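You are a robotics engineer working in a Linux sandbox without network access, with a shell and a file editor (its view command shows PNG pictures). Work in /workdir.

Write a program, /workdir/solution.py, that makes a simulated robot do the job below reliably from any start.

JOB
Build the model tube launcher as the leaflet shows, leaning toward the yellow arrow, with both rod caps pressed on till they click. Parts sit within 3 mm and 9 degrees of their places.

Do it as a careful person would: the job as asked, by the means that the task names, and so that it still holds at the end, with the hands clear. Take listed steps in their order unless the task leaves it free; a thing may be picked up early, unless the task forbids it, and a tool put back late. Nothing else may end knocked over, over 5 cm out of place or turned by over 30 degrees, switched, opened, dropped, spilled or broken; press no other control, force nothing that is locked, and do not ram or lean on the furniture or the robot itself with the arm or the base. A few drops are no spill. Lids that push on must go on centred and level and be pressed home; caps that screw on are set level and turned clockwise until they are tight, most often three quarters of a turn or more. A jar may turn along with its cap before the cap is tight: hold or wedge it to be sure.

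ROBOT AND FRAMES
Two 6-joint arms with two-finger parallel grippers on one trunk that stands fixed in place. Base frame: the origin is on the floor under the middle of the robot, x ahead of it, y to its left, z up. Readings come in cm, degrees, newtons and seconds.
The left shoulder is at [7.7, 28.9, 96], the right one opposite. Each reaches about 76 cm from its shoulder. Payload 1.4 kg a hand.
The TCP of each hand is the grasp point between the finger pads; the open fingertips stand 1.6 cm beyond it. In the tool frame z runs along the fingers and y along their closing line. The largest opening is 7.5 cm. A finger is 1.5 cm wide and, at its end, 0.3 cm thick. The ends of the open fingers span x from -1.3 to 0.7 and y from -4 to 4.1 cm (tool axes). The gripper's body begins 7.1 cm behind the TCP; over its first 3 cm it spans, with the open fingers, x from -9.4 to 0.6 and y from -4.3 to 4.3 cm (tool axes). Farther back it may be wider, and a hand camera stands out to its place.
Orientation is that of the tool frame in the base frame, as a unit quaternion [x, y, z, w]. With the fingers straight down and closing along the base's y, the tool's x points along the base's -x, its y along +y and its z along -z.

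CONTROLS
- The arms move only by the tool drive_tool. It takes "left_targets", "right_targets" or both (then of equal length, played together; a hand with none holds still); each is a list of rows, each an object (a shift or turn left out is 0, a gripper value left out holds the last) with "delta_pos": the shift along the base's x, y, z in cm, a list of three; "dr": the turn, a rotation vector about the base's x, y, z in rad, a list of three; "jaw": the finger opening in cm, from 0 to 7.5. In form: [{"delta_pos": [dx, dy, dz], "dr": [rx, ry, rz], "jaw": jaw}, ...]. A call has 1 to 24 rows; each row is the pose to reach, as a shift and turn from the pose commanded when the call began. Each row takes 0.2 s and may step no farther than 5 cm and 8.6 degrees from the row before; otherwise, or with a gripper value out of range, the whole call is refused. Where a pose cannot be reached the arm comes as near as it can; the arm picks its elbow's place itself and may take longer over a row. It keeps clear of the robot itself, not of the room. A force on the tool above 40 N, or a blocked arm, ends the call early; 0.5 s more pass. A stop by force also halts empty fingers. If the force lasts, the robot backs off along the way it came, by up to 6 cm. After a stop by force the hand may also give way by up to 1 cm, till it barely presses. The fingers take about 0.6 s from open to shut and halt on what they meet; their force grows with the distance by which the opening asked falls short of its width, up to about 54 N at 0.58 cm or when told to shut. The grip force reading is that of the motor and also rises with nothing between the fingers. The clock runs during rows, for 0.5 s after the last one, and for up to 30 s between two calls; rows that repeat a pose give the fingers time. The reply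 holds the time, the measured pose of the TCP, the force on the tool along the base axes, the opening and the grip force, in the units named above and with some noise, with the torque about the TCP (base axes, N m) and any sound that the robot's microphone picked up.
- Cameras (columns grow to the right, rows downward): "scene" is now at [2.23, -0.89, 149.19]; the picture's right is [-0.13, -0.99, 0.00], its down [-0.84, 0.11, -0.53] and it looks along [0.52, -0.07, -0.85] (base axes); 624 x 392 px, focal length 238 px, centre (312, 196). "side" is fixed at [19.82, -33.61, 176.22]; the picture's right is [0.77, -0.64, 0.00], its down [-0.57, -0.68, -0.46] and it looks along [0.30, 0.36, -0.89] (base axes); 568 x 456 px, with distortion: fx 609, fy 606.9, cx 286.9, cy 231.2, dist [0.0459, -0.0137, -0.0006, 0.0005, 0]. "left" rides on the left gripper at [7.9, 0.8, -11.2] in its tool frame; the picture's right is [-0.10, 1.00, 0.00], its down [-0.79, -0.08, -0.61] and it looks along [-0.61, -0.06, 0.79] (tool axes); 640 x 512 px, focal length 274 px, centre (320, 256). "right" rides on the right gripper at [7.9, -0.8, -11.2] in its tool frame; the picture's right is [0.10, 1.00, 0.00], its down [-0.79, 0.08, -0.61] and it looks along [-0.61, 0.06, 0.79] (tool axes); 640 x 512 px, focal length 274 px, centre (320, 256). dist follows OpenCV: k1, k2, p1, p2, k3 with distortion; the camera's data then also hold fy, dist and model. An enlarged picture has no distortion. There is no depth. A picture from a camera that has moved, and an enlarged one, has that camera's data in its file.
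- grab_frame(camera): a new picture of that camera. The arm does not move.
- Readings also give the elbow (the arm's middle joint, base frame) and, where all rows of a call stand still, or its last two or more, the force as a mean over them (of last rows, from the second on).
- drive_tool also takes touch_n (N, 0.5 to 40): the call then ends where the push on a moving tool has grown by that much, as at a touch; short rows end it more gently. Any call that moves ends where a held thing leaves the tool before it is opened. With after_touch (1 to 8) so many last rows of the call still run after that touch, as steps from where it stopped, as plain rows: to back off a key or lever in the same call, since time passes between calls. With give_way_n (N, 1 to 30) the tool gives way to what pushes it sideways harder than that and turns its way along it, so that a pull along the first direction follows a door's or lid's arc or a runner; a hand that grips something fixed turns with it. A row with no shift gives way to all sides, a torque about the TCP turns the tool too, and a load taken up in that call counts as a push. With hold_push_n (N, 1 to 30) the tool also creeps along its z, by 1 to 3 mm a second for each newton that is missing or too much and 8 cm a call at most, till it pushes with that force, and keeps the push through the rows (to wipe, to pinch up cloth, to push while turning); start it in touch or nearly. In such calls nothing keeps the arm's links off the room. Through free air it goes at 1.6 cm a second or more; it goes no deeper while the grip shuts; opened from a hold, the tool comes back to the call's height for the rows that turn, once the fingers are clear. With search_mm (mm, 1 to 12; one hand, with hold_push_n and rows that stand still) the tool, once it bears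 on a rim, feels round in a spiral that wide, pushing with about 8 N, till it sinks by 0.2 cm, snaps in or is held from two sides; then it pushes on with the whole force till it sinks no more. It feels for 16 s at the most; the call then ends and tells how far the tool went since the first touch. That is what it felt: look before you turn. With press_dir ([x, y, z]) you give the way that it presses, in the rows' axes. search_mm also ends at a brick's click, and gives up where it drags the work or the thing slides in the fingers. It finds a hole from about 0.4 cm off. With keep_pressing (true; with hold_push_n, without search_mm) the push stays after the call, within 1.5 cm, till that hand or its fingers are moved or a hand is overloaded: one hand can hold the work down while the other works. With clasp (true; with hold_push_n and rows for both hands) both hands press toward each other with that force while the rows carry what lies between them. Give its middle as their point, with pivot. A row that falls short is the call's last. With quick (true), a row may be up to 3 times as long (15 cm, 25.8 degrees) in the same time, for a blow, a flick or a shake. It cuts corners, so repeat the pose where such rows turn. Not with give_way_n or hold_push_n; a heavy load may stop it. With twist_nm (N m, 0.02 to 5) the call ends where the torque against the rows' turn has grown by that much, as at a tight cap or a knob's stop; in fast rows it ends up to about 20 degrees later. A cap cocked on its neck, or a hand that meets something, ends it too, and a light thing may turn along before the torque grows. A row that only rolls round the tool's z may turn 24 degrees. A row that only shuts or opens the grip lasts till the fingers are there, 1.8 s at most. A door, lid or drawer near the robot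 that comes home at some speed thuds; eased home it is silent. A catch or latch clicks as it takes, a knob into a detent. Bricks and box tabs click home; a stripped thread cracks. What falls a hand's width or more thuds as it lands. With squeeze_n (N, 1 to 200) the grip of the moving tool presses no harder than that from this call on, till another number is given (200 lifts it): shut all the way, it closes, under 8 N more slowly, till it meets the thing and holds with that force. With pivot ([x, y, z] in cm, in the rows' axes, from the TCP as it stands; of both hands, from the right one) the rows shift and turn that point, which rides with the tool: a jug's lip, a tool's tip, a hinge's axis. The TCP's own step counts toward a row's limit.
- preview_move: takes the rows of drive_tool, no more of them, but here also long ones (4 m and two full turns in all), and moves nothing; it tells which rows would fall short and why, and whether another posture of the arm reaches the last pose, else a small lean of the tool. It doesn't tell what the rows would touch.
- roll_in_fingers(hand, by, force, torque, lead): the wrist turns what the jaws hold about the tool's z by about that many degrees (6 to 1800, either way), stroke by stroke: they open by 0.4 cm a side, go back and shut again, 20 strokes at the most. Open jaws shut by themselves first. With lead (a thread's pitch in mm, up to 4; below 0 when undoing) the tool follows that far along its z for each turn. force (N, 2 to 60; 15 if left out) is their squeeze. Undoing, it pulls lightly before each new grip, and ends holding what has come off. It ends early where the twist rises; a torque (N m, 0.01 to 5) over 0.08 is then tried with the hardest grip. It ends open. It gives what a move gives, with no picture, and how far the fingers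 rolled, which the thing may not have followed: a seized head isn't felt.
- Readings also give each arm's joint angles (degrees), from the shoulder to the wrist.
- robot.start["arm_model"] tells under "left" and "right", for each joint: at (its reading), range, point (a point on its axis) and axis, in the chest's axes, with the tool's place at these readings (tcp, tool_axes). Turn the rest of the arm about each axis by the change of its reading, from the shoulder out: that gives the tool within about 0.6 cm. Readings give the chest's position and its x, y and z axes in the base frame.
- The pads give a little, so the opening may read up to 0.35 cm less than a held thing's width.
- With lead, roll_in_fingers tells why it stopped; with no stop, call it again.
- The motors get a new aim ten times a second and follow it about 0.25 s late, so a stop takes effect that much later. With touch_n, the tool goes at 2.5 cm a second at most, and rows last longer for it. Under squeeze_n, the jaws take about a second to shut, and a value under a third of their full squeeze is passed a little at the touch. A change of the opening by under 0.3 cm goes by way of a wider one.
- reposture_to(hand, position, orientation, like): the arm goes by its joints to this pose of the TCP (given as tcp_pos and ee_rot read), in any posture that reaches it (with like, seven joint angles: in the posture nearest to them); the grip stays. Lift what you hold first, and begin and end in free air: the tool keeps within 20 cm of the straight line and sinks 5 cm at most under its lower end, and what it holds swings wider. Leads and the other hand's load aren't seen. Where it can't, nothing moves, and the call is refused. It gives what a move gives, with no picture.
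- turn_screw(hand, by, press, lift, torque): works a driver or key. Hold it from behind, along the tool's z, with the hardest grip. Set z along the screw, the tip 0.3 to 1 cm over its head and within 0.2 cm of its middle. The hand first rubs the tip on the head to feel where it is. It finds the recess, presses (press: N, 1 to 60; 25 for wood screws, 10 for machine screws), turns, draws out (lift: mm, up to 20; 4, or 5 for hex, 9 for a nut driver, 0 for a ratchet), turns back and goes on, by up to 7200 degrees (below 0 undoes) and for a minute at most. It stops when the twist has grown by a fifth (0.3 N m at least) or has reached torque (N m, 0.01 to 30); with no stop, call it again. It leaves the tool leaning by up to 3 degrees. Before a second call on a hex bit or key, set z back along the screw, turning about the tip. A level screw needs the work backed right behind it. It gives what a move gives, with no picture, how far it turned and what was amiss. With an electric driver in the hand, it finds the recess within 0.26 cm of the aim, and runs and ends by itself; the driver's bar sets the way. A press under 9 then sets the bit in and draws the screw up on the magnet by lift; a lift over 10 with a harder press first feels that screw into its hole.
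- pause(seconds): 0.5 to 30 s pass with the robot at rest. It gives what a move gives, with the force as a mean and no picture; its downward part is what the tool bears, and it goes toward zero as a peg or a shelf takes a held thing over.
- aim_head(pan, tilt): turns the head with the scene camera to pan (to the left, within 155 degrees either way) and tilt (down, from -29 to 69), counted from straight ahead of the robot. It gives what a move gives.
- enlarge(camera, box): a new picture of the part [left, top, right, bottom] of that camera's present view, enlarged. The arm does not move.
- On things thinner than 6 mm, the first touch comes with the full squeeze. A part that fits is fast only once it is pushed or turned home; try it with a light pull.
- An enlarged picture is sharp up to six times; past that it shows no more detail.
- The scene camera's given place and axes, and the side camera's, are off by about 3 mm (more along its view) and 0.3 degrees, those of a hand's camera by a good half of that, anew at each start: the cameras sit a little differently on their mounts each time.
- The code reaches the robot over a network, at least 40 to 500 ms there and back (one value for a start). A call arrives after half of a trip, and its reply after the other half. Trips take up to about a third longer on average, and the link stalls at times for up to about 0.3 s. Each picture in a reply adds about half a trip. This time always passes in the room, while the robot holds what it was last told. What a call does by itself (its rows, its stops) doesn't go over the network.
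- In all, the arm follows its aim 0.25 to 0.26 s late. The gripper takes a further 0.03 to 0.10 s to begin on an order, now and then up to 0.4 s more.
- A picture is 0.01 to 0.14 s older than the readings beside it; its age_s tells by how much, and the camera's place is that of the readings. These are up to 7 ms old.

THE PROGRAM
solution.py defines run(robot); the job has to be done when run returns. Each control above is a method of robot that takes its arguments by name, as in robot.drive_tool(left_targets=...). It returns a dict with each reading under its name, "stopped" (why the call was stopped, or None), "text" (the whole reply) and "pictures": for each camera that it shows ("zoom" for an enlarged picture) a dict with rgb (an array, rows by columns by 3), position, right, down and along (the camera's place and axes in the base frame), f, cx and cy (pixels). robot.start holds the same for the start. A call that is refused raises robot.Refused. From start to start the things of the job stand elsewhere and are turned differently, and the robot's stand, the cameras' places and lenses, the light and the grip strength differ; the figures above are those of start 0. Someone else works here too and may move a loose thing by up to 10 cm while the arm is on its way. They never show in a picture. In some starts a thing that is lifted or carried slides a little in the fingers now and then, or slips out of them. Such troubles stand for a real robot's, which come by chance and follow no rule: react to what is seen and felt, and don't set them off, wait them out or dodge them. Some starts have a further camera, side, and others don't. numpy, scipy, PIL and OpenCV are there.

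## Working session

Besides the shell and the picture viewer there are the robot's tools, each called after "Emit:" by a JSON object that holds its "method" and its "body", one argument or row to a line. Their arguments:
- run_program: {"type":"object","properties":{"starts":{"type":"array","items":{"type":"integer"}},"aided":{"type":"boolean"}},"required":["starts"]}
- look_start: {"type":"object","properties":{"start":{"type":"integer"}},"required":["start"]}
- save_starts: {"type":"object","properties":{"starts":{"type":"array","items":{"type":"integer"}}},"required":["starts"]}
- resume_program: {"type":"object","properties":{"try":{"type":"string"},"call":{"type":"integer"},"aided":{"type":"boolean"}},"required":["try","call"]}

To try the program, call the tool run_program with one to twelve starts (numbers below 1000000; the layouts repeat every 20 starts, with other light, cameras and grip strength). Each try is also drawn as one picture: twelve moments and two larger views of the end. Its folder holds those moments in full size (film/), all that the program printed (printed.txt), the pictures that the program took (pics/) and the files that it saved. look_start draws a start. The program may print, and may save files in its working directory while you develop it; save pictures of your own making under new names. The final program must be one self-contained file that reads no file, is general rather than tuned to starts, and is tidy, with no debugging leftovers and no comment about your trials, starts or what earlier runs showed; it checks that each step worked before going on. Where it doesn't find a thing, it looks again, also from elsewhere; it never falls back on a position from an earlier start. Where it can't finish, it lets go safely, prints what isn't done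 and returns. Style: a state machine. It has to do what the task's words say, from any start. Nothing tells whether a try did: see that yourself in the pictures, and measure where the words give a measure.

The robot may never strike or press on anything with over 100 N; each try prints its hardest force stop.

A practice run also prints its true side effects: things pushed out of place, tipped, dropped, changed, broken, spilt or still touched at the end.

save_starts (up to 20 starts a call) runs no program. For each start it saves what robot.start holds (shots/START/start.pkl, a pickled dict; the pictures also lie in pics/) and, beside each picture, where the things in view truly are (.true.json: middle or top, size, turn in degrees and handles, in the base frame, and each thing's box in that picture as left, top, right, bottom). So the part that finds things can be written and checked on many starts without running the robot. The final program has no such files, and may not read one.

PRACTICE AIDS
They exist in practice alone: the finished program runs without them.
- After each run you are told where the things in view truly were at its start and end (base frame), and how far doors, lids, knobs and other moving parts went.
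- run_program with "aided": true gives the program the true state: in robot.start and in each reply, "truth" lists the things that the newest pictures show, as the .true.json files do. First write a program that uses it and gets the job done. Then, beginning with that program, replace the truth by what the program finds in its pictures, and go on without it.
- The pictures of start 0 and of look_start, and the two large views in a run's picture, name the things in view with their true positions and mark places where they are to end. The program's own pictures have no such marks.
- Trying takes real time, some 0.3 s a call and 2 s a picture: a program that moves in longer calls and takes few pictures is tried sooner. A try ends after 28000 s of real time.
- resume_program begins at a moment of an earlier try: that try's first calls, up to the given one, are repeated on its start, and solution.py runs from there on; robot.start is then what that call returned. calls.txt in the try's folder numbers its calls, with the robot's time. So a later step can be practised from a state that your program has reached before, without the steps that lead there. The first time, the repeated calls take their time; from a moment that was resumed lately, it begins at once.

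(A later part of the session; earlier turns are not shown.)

```bash
cd /workdir; cat dev/p5_find.py; cat dev/dbg.py dev/exp_drop.py
```

```text
# ---------------------------------------------------------------- finding things on the table

class Kind:
    """A sort of part: its model, its colour and points that show it, and how it is gripped.

    Grips are poses of the tool in the part's frame; width is what the fingers then span.
    """

    def __init__(self, name, shape, colour, marks, grips=(), width=0.0, symmetry=360):
        self.name, self.shape, self.colour, self.marks = name, shape, colour, np.array(marks, float)
        self.grips, self.width, self.symmetry = grips, width, symmetry
        self.round, self.jaw = symmetry == 0, min(width + 2.0, 7.5)
        self.size = np.ptp(shape.point[:, :2], axis=0).min()
        self.height = shape.point[:, 2].max()
        self.top = self.height if self.round else shape.point[np.abs(shape.point[:, 1]) < 3, 2].max()


def grip(yaw, lean, height):
    """Fingers from above, leaning toward their camera, that pinch a part's axis at this height."""
    return shift(z=height) @ spin(Z, yaw) @ spin(Y, -lean) @ DOWN @ inv(PINCH)


def lying(kind):
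    """A round part on its side, with its top toward +x and its own -x up."""
    return shift(z=kind.width / 2) @ spin(Y, 90) @ shift(z=-kind.height / 2)


def lies(place):
    return place[2, 2] < 0.5


def side_grip(kind, lean=57, flip=0):
    """A grip on a lying part, at this angle to its axis, with the fingertips just clear of the table."""
    tips = 0.6 * np.sin(np.radians(lean)) + 0.84 * abs(np.cos(np.radians(lean)))
    pinch = shift(kind.width / 2 - tips - 0.1, 0, (kind.grips[0] @ PINCH)[2, 3])
    return pinch @ spin(X, flip) @ grip(0, lean, 0)


def plate_kind(name, height, colour):
    marks = [(x, y, height) for x in (-2, 0, 2) for y in (-4.6, -1.5, 1.5, 4.6)]
    return Kind(name, plate_shape(height), colour, marks, [grip(yaw, 15, 0.95) for yaw in (-90, 90)], 5.6, 180)


def tube_kind(colour):
    return Kind(colour + ' tube', tube_shape(), colour, [(0, 0, z) for z in (6.5, 7.0, 7.5, 8.0)],
                [grip(0, 30, 8.0)], 1.4, 0)


MOUNT = Kind('mount', mount_shape(), 'green', ring(2.0, PEG_FOOT, 8))
RACK = Kind('rack', rack_shape(), 'wood', square(4.2, 2.4, 2.2), symmetry=180)
CRADLE = Kind('cradle', cradle_shape(), 'green', apply(SLOPE, square(1.8, 4, 0) + square(1, 2, 0)),
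              [grip(yaw, 20, 1.0) for yaw in (-90, 90)], 5.0)
BREECH_PLATE = plate_kind('breech plate', BREECH, 'grey')
GUIDE_PLATE = plate_kind('guide plate', GUIDE, 'white')
SPACERS = Kind('spacer', spacer_shape(), 'yellow', [(0, 0, z) for z in (0.6, 0.9, 1.2)],
               [grip(0, 25, 1.7)], 1.5, 0)
CAPS = Kind('rod cap', cap_shape(), 'black', np.vstack([ring(0.4, 0.4, 4), ring(0.4, 1.4, 4)]),
            [grip(0, 25, 1.15)], 1.6, 0)
TUBES = RED_TUBE, BLUE_TUBE = tube_kind('red'), tube_kind('blue')


def painted(picture, rgb, colour):
    """Which of these colours of the picture count as the named one."""
    r, g, b = np.moveaxis(rgb, -1, 0)
    level = (r + g + b) / np.percentile(picture.smooth[::8, ::8].sum(2), 65)
    neutral = (r < 1.35 * b) & (b < 1.45 * r)
    return {'green': (g > 1.6 * r + 5) & (g > b),
            'yellow': (b < 0.42 * g) & (g > 0.62 * r) & (level > 0.15),
            'red': r > 2.5 * g + 10,
            'blue': (g > 1.18 * r) & (g < 2.3 * r) & (b > 0.95 * g) & (b < 1.55 * g),
            'wood': (r > 1.3 * b) & (r > g) & (g > 1.1 * b),
            'black': (level < 0.4) & (r < 1.8 * b + 10) & (g < 1.6 * r + 5),
            'white': neutral & (level > 0.92),
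            'grey': neutral & (level > 0.35) & (level < 0.92)}[colour]


def shows(picture, points, colour):
    """The share of these points (camera's frame) that have the named colour."""
    pixels = picture.pixels(points)
    return (painted(picture, picture.colours(pixels), colour) & picture.inside(pixels)).mean()


def looks_like(picture, kind, seen):
    """Whether a part so seen is wholly in view and has its colour; a thin one's must end at both its sides."""
    marks = apply(seen, kind.marks)
    side = kind.width * unit(np.cross(seen[:3, 2], marks[0]))
    return (picture.inside(picture.pixels(apply(seen, kind.shape.point))).mean() > 0.95
            and shows(picture, marks, kind.colour) > 0.6
            and all(shows(picture, marks + way * side, kind.colour) < 0.7 for way in (-1, 1) if kind.round))


def swung(held, degrees):
    """A part's pose in the tool's frame after it has swung between the finger pads."""
    return PINCH @ spin(Y, degrees) @ inv(PINCH) @ held


def nose_slide(picture, seen):
    """How far a tube has slid along its axis, told by the dark outline of its nose."""
    slides = np.arange(-1.5, 1.0, 0.03)
    side = unit(np.cross(Z, inv(seen)[:3, 3]))
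    levels = []
    for grow in (-0.05, 0.05):
        flank = np.linspace((0.52, 9.86), (0.2, 10.26), 6) + grow * np.array([0.79, 0.61])
        points = np.array([r * way * side + z * Z for r, z in flank for way in (-1, 1)])
        levels.append(norm(picture.colours(picture.pixels(apply(seen, points + slides[:, None, None] * Z))), axis=2))
    contrast = (levels[1] - levels[0]) / (levels[1] + levels[0] + 60)
    score = np.sqrt(contrast.clip(0, 0.4)).mean(1)
    return slides[score.argmax()] if score.max() > 0.3 else 0.0


def tail_swing(picture, kind, held, eye):
    """How far a held tube has swung between the pads, told by where its colour ends at the tail."""
    swings = np.arange(-14, 14.1, 0.2)
    near = unit((inv(held) @ eye)[:3, 3] * (1, 1, 0))
    tail = [0.46 * near + side * np.cross(Z, near) for side in np.linspace(-0.2, 0.2, 5)]
    r, g, b = picture.colours([picture.pixels(apply(inv(eye) @ swung(held, a), tail)) for a in swings]).mean(1).T
    tint = r - g if kind is RED_TUBE else b - r
    drop = np.convolve(tint, np.repeat([-0.25, 0, 0.25], [4, 1, 4]), 'valid')
    return swings[4 + drop.argmax()] if drop.max() > max(0.2 * np.median(tint[:10]), 5) else 0.0


def on_level(picture, pixel, level):
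    """The point at this height that a pixel shows."""
    ray = picture.camera[:3, :3] @ picture.rays(pixel)
    return picture.camera[:3, 3] + ray * (level - picture.camera[2, 3]) / min(ray[2], -0.05)


def likely_spots(picture, kind, level):
    """Points at this height where the picture has many edges and the kind's colour, in no larger a patch."""
    distance = norm(on_level(picture, picture.centre, level) - picture.camera[:3, 3])
    size = min(kind.size, 6) * picture.f / distance
    edges = np.max(picture.edge_maps(1), axis=0).clip(0)
    colour = painted(picture, picture.smooth, kind.colour).astype(np.float32)
    cue = cv2.GaussianBlur(colour, (0, 0), size / 3) ** 2 * cv2.GaussianBlur(edges, (0, 0), size / 2)
    if kind.round:
        cue *= 1 - cv2.GaussianBlur(colour, (0, 0), 1.5 * size)
    for _ in range(40 if kind.round else 12):
        v, u = np.unravel_index(cue.argmax(), cue.shape)
        if cue[v, u] < 0.003:
            return
        cv2.circle(cue, (int(u), int(v)), int(size) + 1, 0, -1)
        yield on_level(picture, (u, v), level)


def resting(picture, kind, rest, level_doubt=0.3, tilt_doubt=0.3, enough=0.65):
    """Where the picture shows parts of this kind, best first: at rest but for a level shift and turn."""
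    back, mark = inv(picture.camera), kind.marks.mean(0)
    middle, up = apply(rest, mark), np.abs(rest[2, :3])
    sigma = np.r_[tilt_doubt + 10 * up, level_doubt * up + 2 * (1 - up)]
    sigma[2] = 0.1 if kind.round else sigma[2]
    yaws = np.arange(0, 360 if lies(rest) else kind.symmetry or 1, 10)

    def guess(spot, yaw):
        return back @ shift(*spot) @ spin(Z, yaw) @ shift(*-middle) @ rest

    found = []
    for spot in likely_spots(picture, kind, middle[2]):
        guesses = [guess(spot, yaw) for yaw in yaws]
        for seen in match(picture, kind.shape, guesses, 1.2 if kind.round else 4, keep=4):
            spot = on_level(picture, picture.pixels(apply(seen, mark)), middle[2])
            fit = refine(picture, kind.shape, guess(spot, heading(picture.camera @ seen @ inv(rest))),
                         sigma=sigma, reaches=(5, 4, 3, 2, 2))
            if fit.share > enough and looks_like(picture, kind, fit.seen):
                found.append((fit.share, fit.place))
    return distinct(found, kind.size)


def distinct(found, distance):
    """Of (merit, place) pairs, the best at each spot, best first."""
    kept = []
    for merit, place in sorted(found, key=lambda item: -item[0]):
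        if all(norm(place[:3, 3] - other[:3, 3]) > distance for _, other in kept):
            kept.append((merit, place))
    return kept


def upright(place):
    return shift(*place[:3, 3]) @ spin(Z, heading(place))




# ======== development layer
import os, pickle, traceback, time as _time
np.set_printoptions(precision=2, suppress=True, linewidth=170, sign=' ', floatmode='fixed')
_D = dict(n=0, im=None, pic=None, calls=0, log=[], state='', fits='', fitlog=[], job=None, clock=0, events=[])
def _fmt(d): return ' '.join('%.1f' % v for v in d[:3, 3] * 10).replace('-0.0', '0').replace('0.0 ', '0 ') + ' r ' + ' '.join('%.1f' % v for v in np.degrees(turn_vector(d))).replace('-0.0', '0')
def _flush():
    if _D['im'] is not None:
        cv2.putText(_D['im'], _D['tag'], (60, 16), 0, .55, (255, 0, 255), 1, cv2.LINE_AA)
        cv2.imwrite('f%03d.jpg' % _D['n'], _D['im'][..., ::-1], [1, 88]); _D['im'] = None
def _draw(pic, shape, seen, blockers):
    if _D['pic'] is not pic:
        _flush(); _D['pic'] = pic; _D['n'] = pic.number; _D['tag'] = _D['state']
    if _D['im'] is None: _D['im'] = np.ascontiguousarray(np.clip(pic.rgb, 0, 255).astype(np.uint8))
    _, px, n = pic.edges(shape, seen, blockers)
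    if len(px):
        o, c = pic.edge_offsets(px, n, 2)
        for (u, v), oo in zip(px, o):
            cv2.circle(_D['im'], (int(round(u*16)), int(round(v*16))), 14, (0,255,255) if abs(oo) < .9 else (255,0,0), -1, cv2.LINE_AA, 4)
_pinit = Picture.__init__
def _pi(self, data): _pinit(self, data); self.number = _D['calls']
Picture.__init__ = _pi
_locate = locate
def locate(picture, shape, places, reach=0.0, blockers=(), **k):
    fit = _locate(picture, shape, places, reach, blockers, **k); job = _D['job']; arm = job.arm; back = inv(picture.camera)
    if shape is not job.stack or len(job.built) < 2 or not job.todo: _draw(picture, shape, fit.seen, picture.blockers + [(o, back @ a, m) for o, a, m in blockers])
    _D['fitlog'].append(dict(call=_D['calls'], side=arm.side, q=arm.q.copy(), motor=arm.motor.copy(), order=arm.order.copy(), offset=arm.offset.copy(), eye=arm.eye, seen=fit.seen, share=fit.share, count=fit.count,
        state=_D['state'], n=len(shape.point), camera=picture.camera, built=len(job.built), expected=back @ places[0], opening=arm.opening, stack=shape is job.stack))
    d = inv(places[0]) @ fit.place
    _D['fits'] += ' (%s%.2f/%d %s)' % ('W' * (len(places) > 1), fit.share, fit.count, _fmt(d)) if k.get('reaches') is None else ' h%.2f' % fit.share
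    return fit
def _wrap(name):
    inner = getattr(Job, name)
    def outer(self, *a, **k):
        _D['fits'] = ''
        try: return inner(self, *a, **k)
        finally:
            r = self.relation() if name == 'observe' else inv(self.grip) @ inv(self.part) @ self.arm.tool
            print('  #%d %s' % (_D['calls'], name[:3]), _fmt(r), _D['fits']); _D['fits'] = ''
    setattr(Job, name, outer)
_tail = tail_swing
def tail_swing(*a):
    r = _tail(*a); _D['fits'] += ' sw%.1f' % r; return r
_nose = nose_slide
def nose_slide(*a):
    r = _nose(*a); _D['fits'] += ' sl%.1f' % (r * 10); return r
_wrap('observe'); _wrap('see_loose')
_find = Job.find
def _fi(self, kind, pictures, *a, **k):
    out = _find(self, kind, pictures, *a, **k)
    if k:
        print('  #%d %s' % (_D['calls'], 'rough' if 'enough' in k else 'CLOSE'), '; '.join('%s %s' % (apply(p, (0, 0, kind.height / 2)).round(1), p[:3, 2]) for p in out[:3]))
        _D['fitlog'].append(dict(call=_D['calls'], state='find', camera=pictures[-1].camera, kind=kind.name, out=out, level=self.level, launcher=self.launcher, built=len(self.built)))
        if 'enough' not in k and out: _draw(pictures[0], kind.shape, inv(pictures[0].camera) @ out[0], ())
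    return out
Job.find = _fi
class _Robot:
    def __init__(s, robot): s.r = robot; s.start = robot.start; s.Refused = robot.Refused
    def __getattr__(s, name):
        def call(**k):
            _D['calls'] += 1; r = getattr(s.r, name)(**k); _D['clock'] = r.get('clock', _D['clock'])
            if any('out of reach' in k for k in r): print('  #%d SHORT' % _D['calls'], [v for k, v in r.items() if 'out of reach' in k])
            if r.get('stopped'): print('  #%d STOPPED' % _D['calls'], r['stopped']); _D['events'].append((_D['calls'], r['text']))
            if r.get('heard'): print('  #%d heard' % _D['calls'], repr(r['heard']))
            if 'truth' in r: _D['truth'] = r['truth']
            if name == 'drive_tool': _D['reply'] = {k: v for k, v in r.items() if k not in ('pictures', 'text')}
            return r
        return call
_drive = Arm.drive
def _p(self, rows, order, **k):
    try: _drive(self, rows, order, **k)
    finally: _D['log'].append(dict(call=_D['calls'], side=self.side, order=self.order.copy(), q=self.q.copy(), motor=self.motor.copy(), fr=np.column_stack([self.centre, self.band]), state=_D['state'], rows=len(rows), r=_D['reply']))
Arm.drive = _p
_push = Arm.push
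def _pu(self, point, force):
    _push(self, point, force); print('  #%d push' % _D['calls'], force, 'felt', _D['reply'].get(self.side + '_mean force'))
Arm.push = _pu
ARMKEYS = ('order', 'centre', 'band', 'doubt', 'offset', 'origin', 'eye', 'zero', 'low', 'high', 'pivots', 'axes', 'home')
def _states(job):
    for name in [n for n in vars(Job) if n in STATES]:
        def make(name, inner):
            def outer(self):
                _D['state'] = name + ' ' + (self.step.kind.name if self.todo else ''); _D['fits'] = ''
                if name not in ('approach', 'close', 'insert', 'release', 'check'):
                    print('#%d %s' % (_D['calls'], _D['state'] + ' t=%d' % _D['clock'] if name in ('choose', 'recover') else name), ('open %.2f' % self.arm.opening) if name in ('carry', 'recover') and self.arm else '')
                if name == 'choose':
                    pickle.dump({k: v for k, v in vars(self).items() if k in ('mount', 'launcher', 'rack')} | dict(
                        loose={k.name: v for k, v in self.loose.items()}, built=len(self.built), arm=self.arm.side, start=self.robot.start, calls=_D['calls'], head=self.head and vars(self.head) | dict(maps={}),
                        arms=[{k: getattr(a, k) for k in ARMKEYS} for a in self.arms]), open('state%03d.pkl' % _D['calls'], 'wb'))
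                    if len(self.built) >= STOP_AFTER: return None
                try: return inner(self)
                finally:
                    if _D['fits']: print('  #%d %s' % (_D['calls'], name), _D['fits'], 'twist %.1f' % self.twist if name == 'review' else '')
                    if name == 'survey': print('   loose', {k.name: [p[:3, 3].round(1).tolist() + [round(heading(p))] for p in v] for k, v in self.loose.items() if any(s.kind is k for s in self.todo)})
            outer.__name__ = name
            return outer
        setattr(Job, name, make(name, getattr(Job, name)))
STATES = 'find_mount survey calibrate choose approach close carry insert press release revisit check review square recover give_up look_around lay_down'.split()
def run(robot):
    import builtins, io
    out = io.StringIO(); globals()['print'] = lambda *a, **k: builtins.print(*a, file=out, **k)
    try: _run(robot)
    finally:
        open('log.txt', 'w').write(out.getvalue())
        builtins.print('\n'.join(l[:120] for l in out.getvalue().split('\n') if any(w in l for w in ('Trouble', 'Error', 'Not done', 'Done')))[-500:])
def _run(robot):
    rb = _Robot(robot)
    if RESUME: S = pickle.load(open(RESUME, 'rb')); rb.start = S['start']
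    job = _D['job'] = Job(rb); _states(job)
    try:
        if RESUME:
            _D['calls'] = S['calls']; now = rb.pause(seconds=0.5); job.head = Picture.__new__(Picture); vars(job.head).update(S['head'] | dict(blockers=[]))
            job.mount, job.launcher, job.rack = S['mount'], S.get('launcher', S.get('cradle')), S['rack']; job.calibrated = True
            kinds = {k.name: k for k in globals().values() if isinstance(k, Kind)}
            job.loose = {kinds[k]: v for k, v in S['loose'].items()}
            job.built, job.todo = job.todo[:S['built']], job.todo[S['built']:]
            if job.built: job.stack = assembled(job.built)
            for a, d in zip(job.arms, S['arms']):
                vars(a).update(d); a.read(now)
                if a.side == S['arm']: job.arm = a
            job.find_mount = job.choose
        job.run()
    except Exception:
        print(traceback.format_exc()[-900:])
    finally:
        _flush(); pickle.dump(_D['log'], open('log.pkl', 'wb')); pickle.dump(_D['fitlog'], open('fits.pkl', 'wb')); pickle.dump(_D['events'], open('events.pkl', 'wb'))
        for a in job.arms: print(a.side, 'offset', a.offset[3:], a.origin, 'eye', a.eye[:3, 3], 'fr', a.centre, a.band)

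_carry = Job.carry; _dropped = set()
def _ca(self):
    n = len(self.built); rng = np.random.default_rng(int(abs(self.robot.start['left_tcp_pos'][0]) * 100) + n)
    if n in _dropped or n not in DROPS: return _carry(self)
    _dropped.add(n); arm = self.arm; kind = self.step.kind
    top = self.clear_height() + (8 if kind in TUBES else 1)
    up = shift(z=top - arm.tool[2, 3]) @ arm.tool
    to = up[:3, 3] + rng.uniform(0, 0.8 if kind.round else 0.3) * (self.goal(8)[:3, 3] - up[:3, 3]) * (1, 1, 0) + rng.normal(0, 0.5, 3)
    rot = spin(Z, rng.uniform(-40, 40) if kind.round else rng.uniform(-10, 10)) @ spin(Y, -rng.uniform(15, 35) if kind.round else -rng.uniform(0, 8)) @ pose(up[:3, :3])
    arm.move(up, shift(*to) @ rot); print('DROP', kind.name, to)
    arm.set_jaw(min(kind.width + 2, 7.5)); self.robot.pause(seconds=1.5); arm.set_jaw(0)
    raise Trouble('dropped')
_ca.__name__ = 'carry'
Job.carry = _ca
```

```bash
cd /workdir; sed -n 1,330p dev/p6_job.py
```

```text
# ---------------------------------------------------------------- the job

class Step:
    """One part of the leaflet, with its seat in the cradle's frame.

    Mouths are the heights over the seat at which it meets a rod or hole, from the top down.
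    """

    def __init__(self, kind, seat, *mouths):
        self.kind, self.seat, self.mouths = kind, seat, mouths


def leaflet():
    steps = [Step(CRADLE, np.eye(4), PEG_TOP - PEG_FOOT), Step(BREECH_PLATE, SLOPE, ROD_LENGTH)]
    steps += [Step(SPACERS, SLOPE @ shift(0, y, BREECH), ROD_LENGTH - BREECH) for y in (ROD_Y, -ROD_Y)]
    steps += [Step(GUIDE_PLATE, SLOPE @ shift(z=BREECH + SPACER), ROD_LENGTH - BREECH - SPACER)]
    steps += [Step(CAPS, SLOPE @ shift(0, y, STACK), ROD_LENGTH - STACK) for y in (ROD_Y, -ROD_Y)]
    for x, row in ((1.5, (RED_TUBE, BLUE_TUBE, RED_TUBE)), (-1.5, (BLUE_TUBE, RED_TUBE, BLUE_TUBE))):
        steps += [Step(kind, SLOPE @ shift(x, y, TUBE_FOOT), STACK - TUBE_FOOT, BREECH - TUBE_FOOT)
                  for kind, y in zip(row, (3, 0, -3))]
    return steps


def assembled(steps):
    shape = Shape()
    for step in steps:
        shape.add(step.kind.shape, step.seat)
    return shape


def doubt(kind, degrees, cm):
    return degrees, degrees, 0.05 if kind.round else degrees, cm, cm, cm


class Job:
    """The state machine. Each state is a method that returns the next state, or None at the end."""
    TRIES = 8

    def __init__(self, robot):
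        self.robot = robot
        self.arms = [Arm(robot, side) for side in ('left', 'right')]
        self.arm = self.head = None
        self.todo, self.built = leaflet(), []
        self.mount = self.launcher = self.rack = None
        self.stack = Shape().add(MOUNT.shape, shift(z=-PEG_FOOT))
        self.loose, self.mistaken = {}, []
        self.part = self.grip = self.hold = self.held = self.seat = self.spot = None
        self.gripping = self.calibrated = self.taken = self.in_place = False
        self.troubles = self.pressings = self.squarings = 0
        self.twist = 0.0

    def run(self):
        state = self.find_mount
        while state:
            try:
                state = state()
            except (Trouble, self.robot.Refused) as trouble:
                print('Trouble:', trouble)
                self.troubles += 1
                state = self.recover if self.troubles < self.TRIES else self.give_up
                if self.troubles > self.TRIES + 2:
                    return self.report()

    # ---- helpers

    @property
    def step(self):
        return self.todo[0]

    @property
    def level(self):
        return self.mount[2, 3]

    @property
    def axis(self):
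        return (self.launcher @ self.step.seat)[:3, 2]

    def goal(self, height):
        """The tool's pose that has the held part this far above its seat."""
        return self.launcher @ self.seat @ shift(z=height) @ inv(self.held)

    def relation(self):
        """The held part's pose in the frame of its seat."""
        return inv(self.launcher @ self.seat) @ self.arm.tool @ self.held

    def miss(self):
        """How far to the side of its seat's axis the held part is, at its worst fitting point."""
        points = [(0, -ROD_Y, 0), (0, ROD_Y, 0)] if self.step.kind.symmetry == 180 else [(0, 0, 0)]
        return norm((apply(self.relation(), points) - points)[:, :2], axis=1).max()

    def holds(self):
        return self.gripping and -0.45 < self.arm.opening - self.step.kind.width < 0.6

    def clear_height(self):
        """A height that is above everything on the board."""
        return max(apply(self.launcher, self.stack.point)[:, 2].max(), self.level + TUBE_FOOT + TUBE) + 2

    def engaged(self):
        """Whether the held part is on its rod or peg, or in its hole."""
        x, y, height = self.relation()[:3, 3]
        return np.hypot(x, y) < 0.8 and height < self.step.mouths[0] - 0.3

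    def clicked(self):
        return 'snap' in self.arm.sounds or 'click' in self.arm.sounds

    def park(self, arm):
        goal = shift(29, 47 if arm.side == 'left' else -47, 99) @ spin(Y, -15) @ DOWN
        for _ in range(3):
            if arm.distance(goal) > 3:
                arm.travel(96, goal)
            if arm.distance(goal) > 3:
                arm.forget_order()

    def take_arm(self, arm):
        if arm is not self.arm:
            self.park(self.arm)
        self.arm = arm

    def head_view(self, centre, half_x, half_y, height):
        corners = np.array(square(half_x, half_y, 0) + square(half_x, half_y, height)) + centre
        box = self.head.box(apply(inv(self.head.camera), corners), 0)
        return Picture(self.robot.enlarge(camera='scene', box=box)['pictures']['zoom'])

    def look_at_seat(self, part):
        return self.arm.look(np.vstack([apply(part, self.step.kind.shape.point),
                                        apply(self.launcher, self.stack.point)]))

    def see_launcher(self, picture, reach, blockers):
        """Fits all that is built, then by itself the part that takes the next one, for parts have play."""
        host = self.built[4 if self.todo and self.step.kind in TUBES else 0] if self.built else None
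        level = pose(self.mount[:3, :3], self.launcher[:3, 3])
        for places, reach in (([self.launcher], reach), ([level @ spin(Z, yaw) for yaw in (0, -5, 5)], 2.5)):
            fit = locate(picture, self.stack, places, reach, blockers, sigma=(1.5, 1.5, 2, 0.5, 0.5, 0.5))
            place = fit.place
            if len(self.built) > 1:
                others = blockers + [(assembled(step for step in self.built if step is not host), place, 0.03)]
                fit = locate(picture, host.kind.shape, [place @ host.seat], 0, others,
                             sigma=(0.4, 0.4, 0.4, 0.06, 0.06, 0.03), reaches=(4, 3, 2, 2))
                if fit.share < 0.8:
                    alone = locate(picture, host.kind.shape, [self.launcher @ host.seat], 0.5, others,
                                   sigma=(1.5, 1.5, 2, 0.5, 0.5, 0.5))
                    fit = alone if alone.share > max(fit.share + 0.1, 0.8) else fit
                place = fit.place @ inv(host.seat)
            if fit.share > 0.6:
                self.launcher = place
                return
        raise Trouble('the launcher is not seen where it should be')

    def fit_held(self, picture, shape, helds, reach, sigma):
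        return locate(picture, shape, [self.arm.tool @ held for held in helds], reach,
                      [(self.stack, self.launcher, 0.05)], rolls=(0,), sigma=sigma,
                      pivot=(inv(self.held) @ PINCH)[:3, 3])

    def see_held(self, picture, reach):
        """Finds the part in the fingers; it may have slid or swung between them."""
        kind = self.step.kind
        fit = self.fit_held(picture, kind.shape, [self.held], reach, doubt(kind, 3, 0.3))
        if fit.share < 0.75:
            helds = [swung(self.held, a) for a in (0, -8, 8, -16, 16, -25, 25)]
            wide = self.fit_held(picture, kind.shape, helds, 1.5, doubt(kind, 4, 0.6))
            fit = wide if wide.merit > 1.3 * fit.merit else fit
        if fit.share < 0.45:
            raise Trouble(f'the {kind.name} is not seen in the fingers')
        self.held = inv(self.arm.tool) @ fit.place

    def see_held_tube(self, picture, reach):
        """A tube's slide shows by its nose. Its swing shows by its tail alone, and not once that is in a hole."""
        arm, kind = self.arm, self.step.kind
        slide = nose_slide(picture, inv(arm.eye) @ self.held)
        held = self.held @ shift(z=slide if abs(slide) > 0.18 else 0)
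        shape = tube_shape(min(arm.opening + 0.12, kind.width), rims=[4])
        fit = self.fit_held(picture, shape, [held], 0, (0.5, 0.05, 0.05, 0.1 if reach else 0.02, 0.1, 0.1))
        if fit.share < 0.4:
            raise Trouble(f'the {kind.name} is not seen in the fingers')
        self.held = inv(arm.tool) @ fit.place
        if self.relation()[2, 3] > self.step.mouths[0] - 0.15:
            self.held = swung(self.held, tail_swing(picture, kind, self.held, arm.eye))

    def observe(self, reach=0.0):
        """Measures anew how the part lies in the fingers and where the launcher stands."""
        if not self.holds():
            raise Trouble(f'the {self.step.kind.name} has slipped out of the fingers')
        picture = self.look_at_seat(self.arm.tool @ self.held)
        (self.see_held_tube if self.step.kind in TUBES else self.see_held)(picture, reach)
        self.see_launcher(picture, max(reach, 0.5), [(self.step.kind.shape, self.arm.tool @ self.held, 0.08)])

    # ---- getting to know the table

    def find_mount(self):
        for arm in self.arms:
            self.park(arm)
        for pan, tilt in ((0, 52), (30, 52), (-30, 52), (0, 35), (0, 66)):
            self.robot.aim_head(pan=pan, tilt=tilt)
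            self.head = Picture(self.robot.grab_frame(camera='scene')['pictures']['scene'])
            for _, rough in resting(self.head, MOUNT, shift(z=75), 5):
                picture = self.head_view(rough[:3, 3], 10, 10, 6)
                for _, place in resting(picture, MOUNT, shift(z=rough[2, 3]), 3):
                    for way in (upright(place), upright(place) @ spin(Z, 180)):
                        arrow = (np.array(ARROW) + np.mean(ARROW, 0)) / 2
                        if shows(picture, apply(inv(picture.camera) @ way, arrow), 'yellow') > 0.6:
                            self.mount, self.launcher = way, way @ shift(z=PEG_FOOT)
                            return self.calibrate
        raise Trouble('the mount with its arrow is not to be seen')

    def calibrate(self):
        """Each hand finds its own fingers and the mount in one picture, and so learns its errors."""
        for arm, side in zip(self.arms, (1, -1)):
            self.arm = arm
            spot = self.mount[:3, 3] + (-4 - self.troubles, 3 * side, 15)
            arm.travel(98, shift(*spot) @ spin(Y, -20) @ DOWN, jaw=7.5)
            hand = hand_shape(arm.opening)
            picture = arm.look(np.vstack([apply(self.mount, MOUNT.shape.point), apply(arm.tool, hand.point)]), 1.5)
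            fingers = search(picture, hand, inv(arm.eye), 0.6, rolls=(0,), pivot=arm.eye[:3, 3], sigma=[0.2] * 6)
            mount = locate(picture, MOUNT.shape, [self.mount], 4, rolls=(-6, -3, 0, 3, 6), sigma=(5, 5, 5, 2, 2, 2))
            if mount.share < 0.55:
                raise Trouble(f'the {arm.side} hand does not see the mount')
            if fingers.share > 0.5:
                arm.eye = inv(fingers.seen)
            arm.correct(self.mount @ inv(mount.seen) @ inv(arm.eye))
            self.park(arm)
        self.calibrated = True
        return self.survey

    def overview(self):
        for arm in self.arms:
            self.park(arm)
        return [self.head_view(self.mount[:3, 3] + (1.5, y, 0), 20, 22, 6) for y in (21, -21)]

    def hand_view(self, spot, half_x, half_y):
        """A picture round this spot by the nearer hand, from above all that stands on the board."""
        self.take_arm(self.arms[0 if spot[1] > self.mount[1, 3] else 1])
        height = self.clear_height() + 3
        x, y = np.clip(spot[:2] - (5, 0), (26, -45), (50, 45))
        self.arm.travel(height, shift(x, y, height) @ spin(Y, -15) @ DOWN, jaw=7.5)
        return self.arm.look(spot + square(half_x, half_y, 0))

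    def find(self, kind, pictures, rests=(shift(),), **options):
        """The places of the loose parts of this kind. What lies in line with the launcher is not taken for one."""
        back, found = inv(self.launcher), []
        for picture, rest in product(pictures, rests):
            for merit, place in resting(picture, kind, shift(z=self.level) @ rest, **options):
                if self.stack.hides(apply(back @ place, kind.marks), (back @ picture.camera)[:3, 3], 0).mean() < 0.7:
                    found.append((merit, place))
        return [place for _, place in distinct(found, kind.size)]

    def survey(self):
        """Finds the parts that stand on the board or in the rack, with the head's camera."""
        pictures = self.overview()
        for kind in {step.kind for step in self.todo} - set(TUBES):
            self.loose[kind] = [upright(place) for place in self.find(kind, pictures)]
        self.rack = next(map(upright, self.find(RACK, pictures)), self.rack)
        for kind in TUBES:
            places = [] if self.rack is None else [self.rack @ shift(x, y, TUBE_FOOT) for x, y in RACK_HOLES]
            self.loose[kind] = [shift(*place[:3, 3]) for place in places if any(
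                shows(picture, apply(inv(picture.camera) @ place, kind.marks), kind.colour) > 0.7
                for picture in pictures)]
        for kind, places in self.loose.items():
            self.loose[kind] = [place for place in places
                                if all(norm(place[:2, 3] - spot) > 1.5 for spot in self.mistaken)]
        return self.choose

    def look_around(self):
        """Seeks a missing part, which may have fallen: with the head, then with the hands from spot to spot.

        A close look settles how it lies, and at what height.
        """
        kind = self.step.kind
        rests = [shift()] + [lying(kind)] * kind.round
        levelled = [shift(z=level) @ rest for level in (-BOARD, 0, 1.2, 2.2) for rest in rests]
        spots = ((-6, 0), (6, 0), (-6, 18), (6, 18), (-6, -18), (6, -18), (-16, 10), (-16, -10))
        views = ([self.hand_view(self.mount[:3, 3] + (x, y, 0), 10, 14)] for x, y in spots)
        for pictures in chain([self.overview()], views):
            for rough in self.find(kind, pictures, rests, level_doubt=1.5, tilt_doubt=3, enough=0.45)[:5]:
                points = apply(rough, kind.shape.point)
                close = self.hand_view(points.mean(0), *np.ptp(points, axis=0)[:2] / 2 + 3)
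                self.loose[kind] = self.find(kind, [close], levelled, level_doubt=0.6, tilt_doubt=5)[:1]
                if self.loose[kind]:
                    return self.choose
        raise Trouble(f'no {kind.name} is to be seen')

    # ---- fetching a part

    def choose(self):
        """Picks the next part, and an arm and a grip that reach both the part and its seat."""
        if not self.todo:
            return self.review
        kind = self.step.kind
        if not self.loose[kind]:
            return self.look_around
        self.part = min(self.loose[kind], key=lambda place: place[0, 3] - 0.02 * place[1, 3])
        self.loose[kind] = [place for place in self.loose[kind] if place is not self.part]
        best = None
        for way in self.side_ways() if lies(self.part) else self.ways():
            arm, grip, hold, seat, spot = way
            goals = [self.launcher @ seat @ shift(z=z) @ hold for z in (0, 7)]
            goals = [self.part @ grip] + (goals if spot is None else [spot @ hold, spot @ side_grip(kind)])
            crowding = self.crowding(goals[0], kind.jaw)
            if (not best or crowding < best[0]) and all(arm.reaches(goal) for goal in goals):
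                best = crowding, way
                if not crowding:
                    break
        if not best:
            raise Trouble(f'no arm reaches the {kind.name} and its place')
        arm, self.grip, self.hold, self.seat, self.spot = best[1]
        self.take_arm(arm)
        self.in_place, self.pressings, arm.sounds = False, 0, ''
        return self.approach

    def nearer_first(self):
        return self.arms if self.part[1, 3] > self.mount[1, 3] else self.arms[::-1]

    def ways(self):
        """Arms, grips, the holds that come of them and seats for a standing part, the simplest first.

        A grip that leans to the side to stay in reach tips the part level with the pads as they shut.
        """
        kind = self.step.kind
        seats = [self.step.seat @ spin(Z, yaw) for yaw in range(0, 360, kind.symmetry or 90)]
        seats.sort(key=lambda seat: abs(heading(inv(self.part) @ self.launcher @ seat)) * (not kind.round))
        holds = sorted(kind.grips, key=lambda hold: (self.part @ hold)[1, 0])
        edge = inv(self.part) @ shift(*self.part[:3, 3]) @ shift(x=-kind.width / 2)
        yaws = (0, 30, -30, 60, -60, 90, -90) if kind.round else (0,)
        for seat, arm, yaw, lean, hold in product(seats, self.nearer_first(), yaws, range(16), holds):
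            yield arm, spin(Z, yaw) @ edge @ spin(Y, -lean) @ inv(edge) @ hold, hold, seat, None

    def side_ways(self):
        """The same for a lying part; failing those, with a spot before the board to lay it down handier."""
        kind, hold = self.step.kind, side_grip(self.step.kind)
        for yaw, arm in product((30, -30, 0, 60, -60), self.nearer_first()):
            yield arm, hold, hold, self.step.seat @ spin(Z, yaw), None
```

```bash
cd /workdir; sed -n 331,620p dev/p6_job.py
```

```text
        for arm, lean, flip, way in product(self.nearer_first(), (90, 105, 75, 120, 60), (0, 180), (1, -1)):
            side, hold = 1 if arm.side == 'left' else -1, side_grip(kind, lean, flip)
            spot = shift(*self.mount[:3, 3] + (-13, 13 * side, 0.2 - BOARD)) @ spin(Z, 100 * way - 25 * side)
            yield arm, hold, hold, self.step.seat, spot @ lying(kind)

    def crowding(self, tool, opening):
        """How many points of the hand would meet other things on the way straight down to this pose."""
        things = [(kind.shape, place) for kind, places in self.loose.items() for place in places]
        things += [(self.stack, self.launcher)] + [(RACK.shape, self.rack)] * (self.rack is not None)
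        points, sky = apply(tool, hand_points(opening)), tool[:3, 3] + 1000 * Z
        return sum(shape.hides(apply(inv(place), points), apply(inv(place), sky), 0.15).sum() for shape, place in things)

    def see_loose(self, reach):
        kind = self.step.kind
        picture = self.arm.look(apply(self.part, kind.shape.point), 1.0 + reach)
        blockers = [(self.stack, self.launcher, 0.05)] + [(RACK.shape, self.rack, 0.1)] * (kind in TUBES)
        degrees = 5 if lies(self.part) else 1
        sigma = (1, 1, 0.05, 0.1, 0.1, 0.3) if self.in_place and kind.round else doubt(kind, degrees, 0.7)
        fit = locate(picture, kind.shape, [self.part], reach, blockers, sigma=sigma)
        if fit.share < 0.75 and not self.in_place:
            around = [shift(*way) @ self.part for way in np.vstack([np.eye(3), -np.eye(3)])]
            wide = locate(picture, kind.shape, around, 1.5, blockers, sigma=doubt(kind, 1.5 * degrees, 1.0))
            fit = wide if wide.share > max(fit.share, 0.75) else fit
        if fit.share < (0.5 if self.in_place else 0.6):
            self.mistaken.append(self.part[:2, 3])
            raise Trouble(f'the {kind.name} is not where it was')
        self.part = fit.place

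    def approach(self):
        """Brings the open fingers round the part, with a look from above it and another from close by."""
        arm, kind = self.arm, self.step.kind
        up, top = (-X, kind.width / 2) if lies(self.part) else (Z, kind.top)
        above = top - (self.grip @ PINCH)[:3, 3] @ up + 2.8

        def over(height):
            return self.part @ shift(*up * height) @ self.grip

        if self.in_place:
            arm.move(over(above), pace=1.5, jaw=kind.width + 1.0)
        else:
            arm.travel(self.clear_height() + 2.5, over(above), jaw=kind.jaw)
            self.see_loose(1.5)
        arm.move(over(above - 1.2), over(1.0), pace=1.5)
        self.see_loose(0.6)
        for attempt in range(3):
            arm.move(over(0), pace=1.0, free=not attempt)
            if arm.distance(over(0)) < 0.3 + 0.15 * attempt:
                return self.close
        arm.move(over(above), pace=1.0, free=False)
        raise Trouble(f'the fingers do not get round the {kind.name}')

    def close(self):
        arm, kind = self.arm, self.step.kind
        self.gripping, self.held = True, inv(self.hold)
        arm.set_jaw(0)
        if not self.holds():
            raise Trouble(f'the fingers missed the {kind.name}')
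        self.taken = True
        if self.in_place:
            self.observe(0.5)
            return self.insert
        up = Z if lies(self.part) else self.part[:3, 2]
        arm.move(shift(*up * 3) @ arm.tool, pace=1.0, free=False)
        return self.carry

    def lay_down(self):
        self.part = self.spot
        self.put_back()
        self.loose[self.step.kind].append(self.spot)
        self.troubles += 1
        return self.choose if self.troubles < self.TRIES else self.give_up

    def carry(self):
        if self.spot is not None:
            return self.lay_down
        arm, step = self.arm, self.step
        points = apply(self.held, step.kind.shape.point)
        hang = max(-(points @ tool[2, :3]).min() for tool in (arm.tool, self.goal(0)))
        above = [8, 2.5] if step.kind in TUBES else [2.5]
        arm.travel(self.clear_height() + hang, *(self.goal(step.mouths[0] + gap) for gap in above))
        self.observe(1.2)
        return self.insert

    # ---- fitting it

    def next_height(self, height, aimed):
        """Where to go from this height: to just over the next mouth, through it once well aimed, or to the seat."""
        for mouth in self.step.mouths:
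            if height > mouth + 0.65 or (height > mouth + 0.05 and not aimed):
                return max(mouth + 0.3, height - 2.5)
            if height > mouth - 0.3:
                return mouth - 0.5
        return max(height - 2.0, 0.1 if self.step.kind.round else 0.0)

    def insert(self):
        """Brings the part down to its seat, look by look; where it catches, it is drawn back and aimed anew."""
        arm, step = self.arm, self.step
        catches = misses = 0
        for _ in range(30):
            height = self.relation()[2, 3]
            if height < 0.45:
                return self.press if step.kind is CAPS else self.release
            aimed = self.miss() < 0.17 + 0.03 * misses
            misses = 0 if aimed or height > step.mouths[0] + 0.65 else misses + 1
            target = self.next_height(height, aimed)
            arm.move(self.goal(target), pace=0.8 if height - target > 1.2 else 0.4, free=target > step.mouths[0])
            self.observe()
            reached = self.relation()[2, 3]
            if target < min(height - 0.3, step.mouths[0]) and reached > max(target + 0.33, 0.45):
                at_mouth = [abs(reached - mouth) < 0.2 for mouth in step.mouths]
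                if any(at_mouth) or height - reached < 0.2:
                    catches += 1
                    if catches > 4:
                        break
                    back = 1.4 if step.kind in TUBES and at_mouth[0] else 0.4
                    arm.move(self.goal(reached + back), pace=0.5, free=False)
                    self.observe()
        raise Trouble(f'the {step.kind.name} does not go in')

    def press(self):
        """Presses a cap till it clicks. The push aims under the mount's middle, or the cradle would rock."""
        arm, point = self.arm, self.held[:3, 3]
        self.pressings += 1
        for force in (10, 13, 16, 19):
            if self.clicked() or not self.holds():
                break
            try:
                arm.push(point, force * unit(self.launcher[:3, 3] - 3 * Z - apply(arm.tool, point)))
            except Trouble:
                continue
        arm.push(point, np.zeros(3))
        return self.release

    def release(self):
        arm, kind = self.arm, self.step.kind
        self.gripping = False
        arm.set_jaw(min(kind.width + (0.7 if kind.round else 1.4), 7.5))
        arm.move(shift(*self.axis * 4.5) @ arm.tool, pace=1.2, free=False)
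        return self.check

    def revisit(self):
        """Takes the open hand back to where it can see the seat."""
        kind = self.step.kind
        view = self.goal(6 + 0.5 * self.troubles)
        self.arm.travel(self.clear_height() + 4, shift(*self.axis * 3) @ view, view, jaw=min(kind.width + 1.4, 7.5))
        return self.check

    def check(self):
        """With the hand drawn back, sees whether the part sits in its seat, is caught above it, or is not there."""
        step, kind = self.step, self.step.kind
        picture = self.look_at_seat(self.launcher @ self.seat @ shift(z=1))
        self.see_launcher(picture, 1.0, [(kind.shape, self.launcher @ self.seat, 0.15)])
        seat = self.launcher @ self.seat
        options = dict(blockers=[(self.stack, self.launcher, -0.05)],
                       sigma=(1, 0.3, 0.05, 0.03, 0.1, 0.4) if kind.round else doubt(kind, 3, 0.3))
        fit = locate(picture, kind.shape, [seat], 0.5, **options)
        if fit.share < 0.9:
            heights = np.arange(0.5, step.mouths[0] + 0.3, 0.4)
            higher = locate(picture, kind.shape, [seat @ shift(z=z) for z in heights], **options)
            fit = higher if higher.share > fit.share + 0.12 else fit
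        off = difference(inv(seat) @ fit.place, np.eye(4))
        painted_right = shows(picture, apply(fit.seen, kind.marks), kind.colour) > 0.5
        enough = (0.33 if kind in TUBES else 0.45) if painted_right else 0.7
        if fit.share < enough or norm(off[:2]) > 0.6:
            self.taken = False
            raise Trouble(f'the {kind.name} is not in its place')
        unclicked = kind is CAPS and not self.clicked() and (self.pressings < 3 or off[2] > 0.15)
        if unclicked or off[2] > 0.3 or np.degrees(norm(off[3:])) > 6:
            self.part, self.grip, self.in_place = fit.place, self.hold, True
            self.troubles += 1
            return self.approach if self.troubles < self.TRIES else self.give_up
        if kind is CRADLE:
            self.launcher = fit.place
        self.built.append(self.todo.pop(0))
        self.stack, self.troubles, self.taken, self.mistaken = assembled(self.built), 0, False, []
        return self.choose

    # ---- the end

    def review(self):
        """With the hands clear, sees that all parts are there and how far the cradle has turned on its peg."""
        for arm in self.arms:
            self.park(arm)
        picture = self.head_view(self.mount[:3, 3], 8, 9, 14)
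        seat = self.mount @ shift(z=PEG_FOOT)
        whole = locate(picture, self.stack, [seat @ spin(Z, yaw) for yaw in (0, -4, 4)], 1.0,
                       sigma=(0.5, 0.5, 3, 0.2, 0.2, 0.1))
        mount = locate(picture, MOUNT.shape, [self.mount], 0.5, [(self.stack, whole.place, 0.1)],
                       sigma=(0.2, 0.2, 1, 0.3, 0.3, 0.1))
        if min(whole.share, mount.share) < 0.35 or norm((inv(seat) @ whole.place)[:3, 3]) > 0.6:
            raise Trouble('the launcher does not look whole')
        self.twist = heading(inv(mount.place) @ whole.place)
        return self.square if abs(self.twist) > 1.0 + 0.6 * self.squarings and self.squarings < 3 else self.report

    def square(self):
        """Takes the guide plate between the fingers and turns the launcher square on its peg."""
        arm, plate = self.arm, self.built[4].seat
        self.squarings += 1
        holds = [grip(yaw, 25, 0.95) for yaw in (-90, 90)]
        holds = [shift(y=3 * np.sign(hold[1, 0])) @ hold for hold in holds]
        hold = next(hold for hold in holds if arm.reaches(self.launcher @ plate @ hold))
        points = np.vstack([apply(self.launcher, self.stack.point), apply(self.mount, MOUNT.shape.point)])
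        arm.travel(self.clear_height() + 2.5, self.launcher @ plate @ shift(z=8) @ hold, jaw=7.5)
        for height in (1.5, 0):
            self.see_launcher(arm.look(points), 1.2, [])
            arm.move(self.launcher @ plate @ shift(z=height) @ hold, pace=1.2)
        arm.set_jaw(0, 25)
        for _ in range(4):
            twist = self.see_twist(arm.look(points))
            if abs(twist) < 0.6:
                break
            arm.move(self.launcher @ spin(Z, -twist) @ inv(self.launcher) @ arm.tool, pace=0.4, free=False)
        arm.set_jaw(7.5)
        arm.move(shift(*(self.launcher @ plate)[:3, 2] * 9) @ arm.tool, pace=1.2)
        return self.review

    def see_twist(self, picture):
        self.see_launcher(picture, 0.8, [])
        place = pose(self.mount[:3, :3], self.launcher[:3, 3]) @ shift(z=-PEG_FOOT)
        mount = locate(picture, MOUNT.shape, [place], 0.8, [(self.stack, self.launcher, 0.1)],
                       sigma=(2, 2, 3, 0.3, 0.3, 0.3))
        twist = heading(inv(mount.place) @ self.launcher)
        return twist if mount.share > 0.5 else 0.0

    def report(self):
        if self.todo:
            print('Not done:', ', '.join(step.kind.name for step in self.todo))
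        elif self.troubles >= self.TRIES:
            print('Not done: the last look at the launcher')
        else:
            print(f'Done. The cradle is {abs(self.twist):.1f} degrees off the arrow.')

    # ---- when something has gone wrong

    def withdraw(self):
        """Draws the hand, and what it holds, off the launcher along the seat's axis."""
        arm, step = self.arm, self.step
        x, y, height = self.relation()[:3, 3]
        if np.hypot(x, y) < 3 and height < step.mouths[0] + 1.5:
            arm.move(shift(*self.axis * (step.mouths[0] + 2 - height)) @ arm.tool, pace=0.8, free=False)

    def put_back(self):
        arm, kind = self.arm, self.step.kind
        self.withdraw()
        goal = self.part @ inv(self.held)
        arm.travel(self.clear_height() + kind.height, shift(z=3) @ goal)
        arm.move(goal, pace=0.6, free=False)
        self.gripping = self.taken = False
        arm.set_jaw(min(kind.width + 1.4, 7.5))

    def recover(self):
        if self.mount is None:
            return self.find_mount
        if not self.calibrated:
            return self.calibrate
        if not self.todo:
            return self.review
        if self.holds():
            retry = self.troubles % 3 and not (self.step.kind is CAPS and self.relation()[2, 3] < 0.5)
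            if self.engaged() and (not retry or self.in_place):
                return self.release
            if self.troubles % 3:
                self.withdraw()
                return self.carry
            self.put_back()
        elif self.gripping:
            self.gripping = False
            self.arm.set_jaw(min(self.step.kind.width + 0.7, 7.5))
            self.withdraw()
        return self.revisit if self.taken else self.survey

    def give_up(self):
        """Leaves what it holds on its rod or puts it back, and takes the hands away."""
        if self.todo and self.holds():
            self.release() if self.engaged() else self.put_back()
        for arm in self.arms:
            self.park(arm)
        return self.report


def run(robot):
    Job(robot).run()
```

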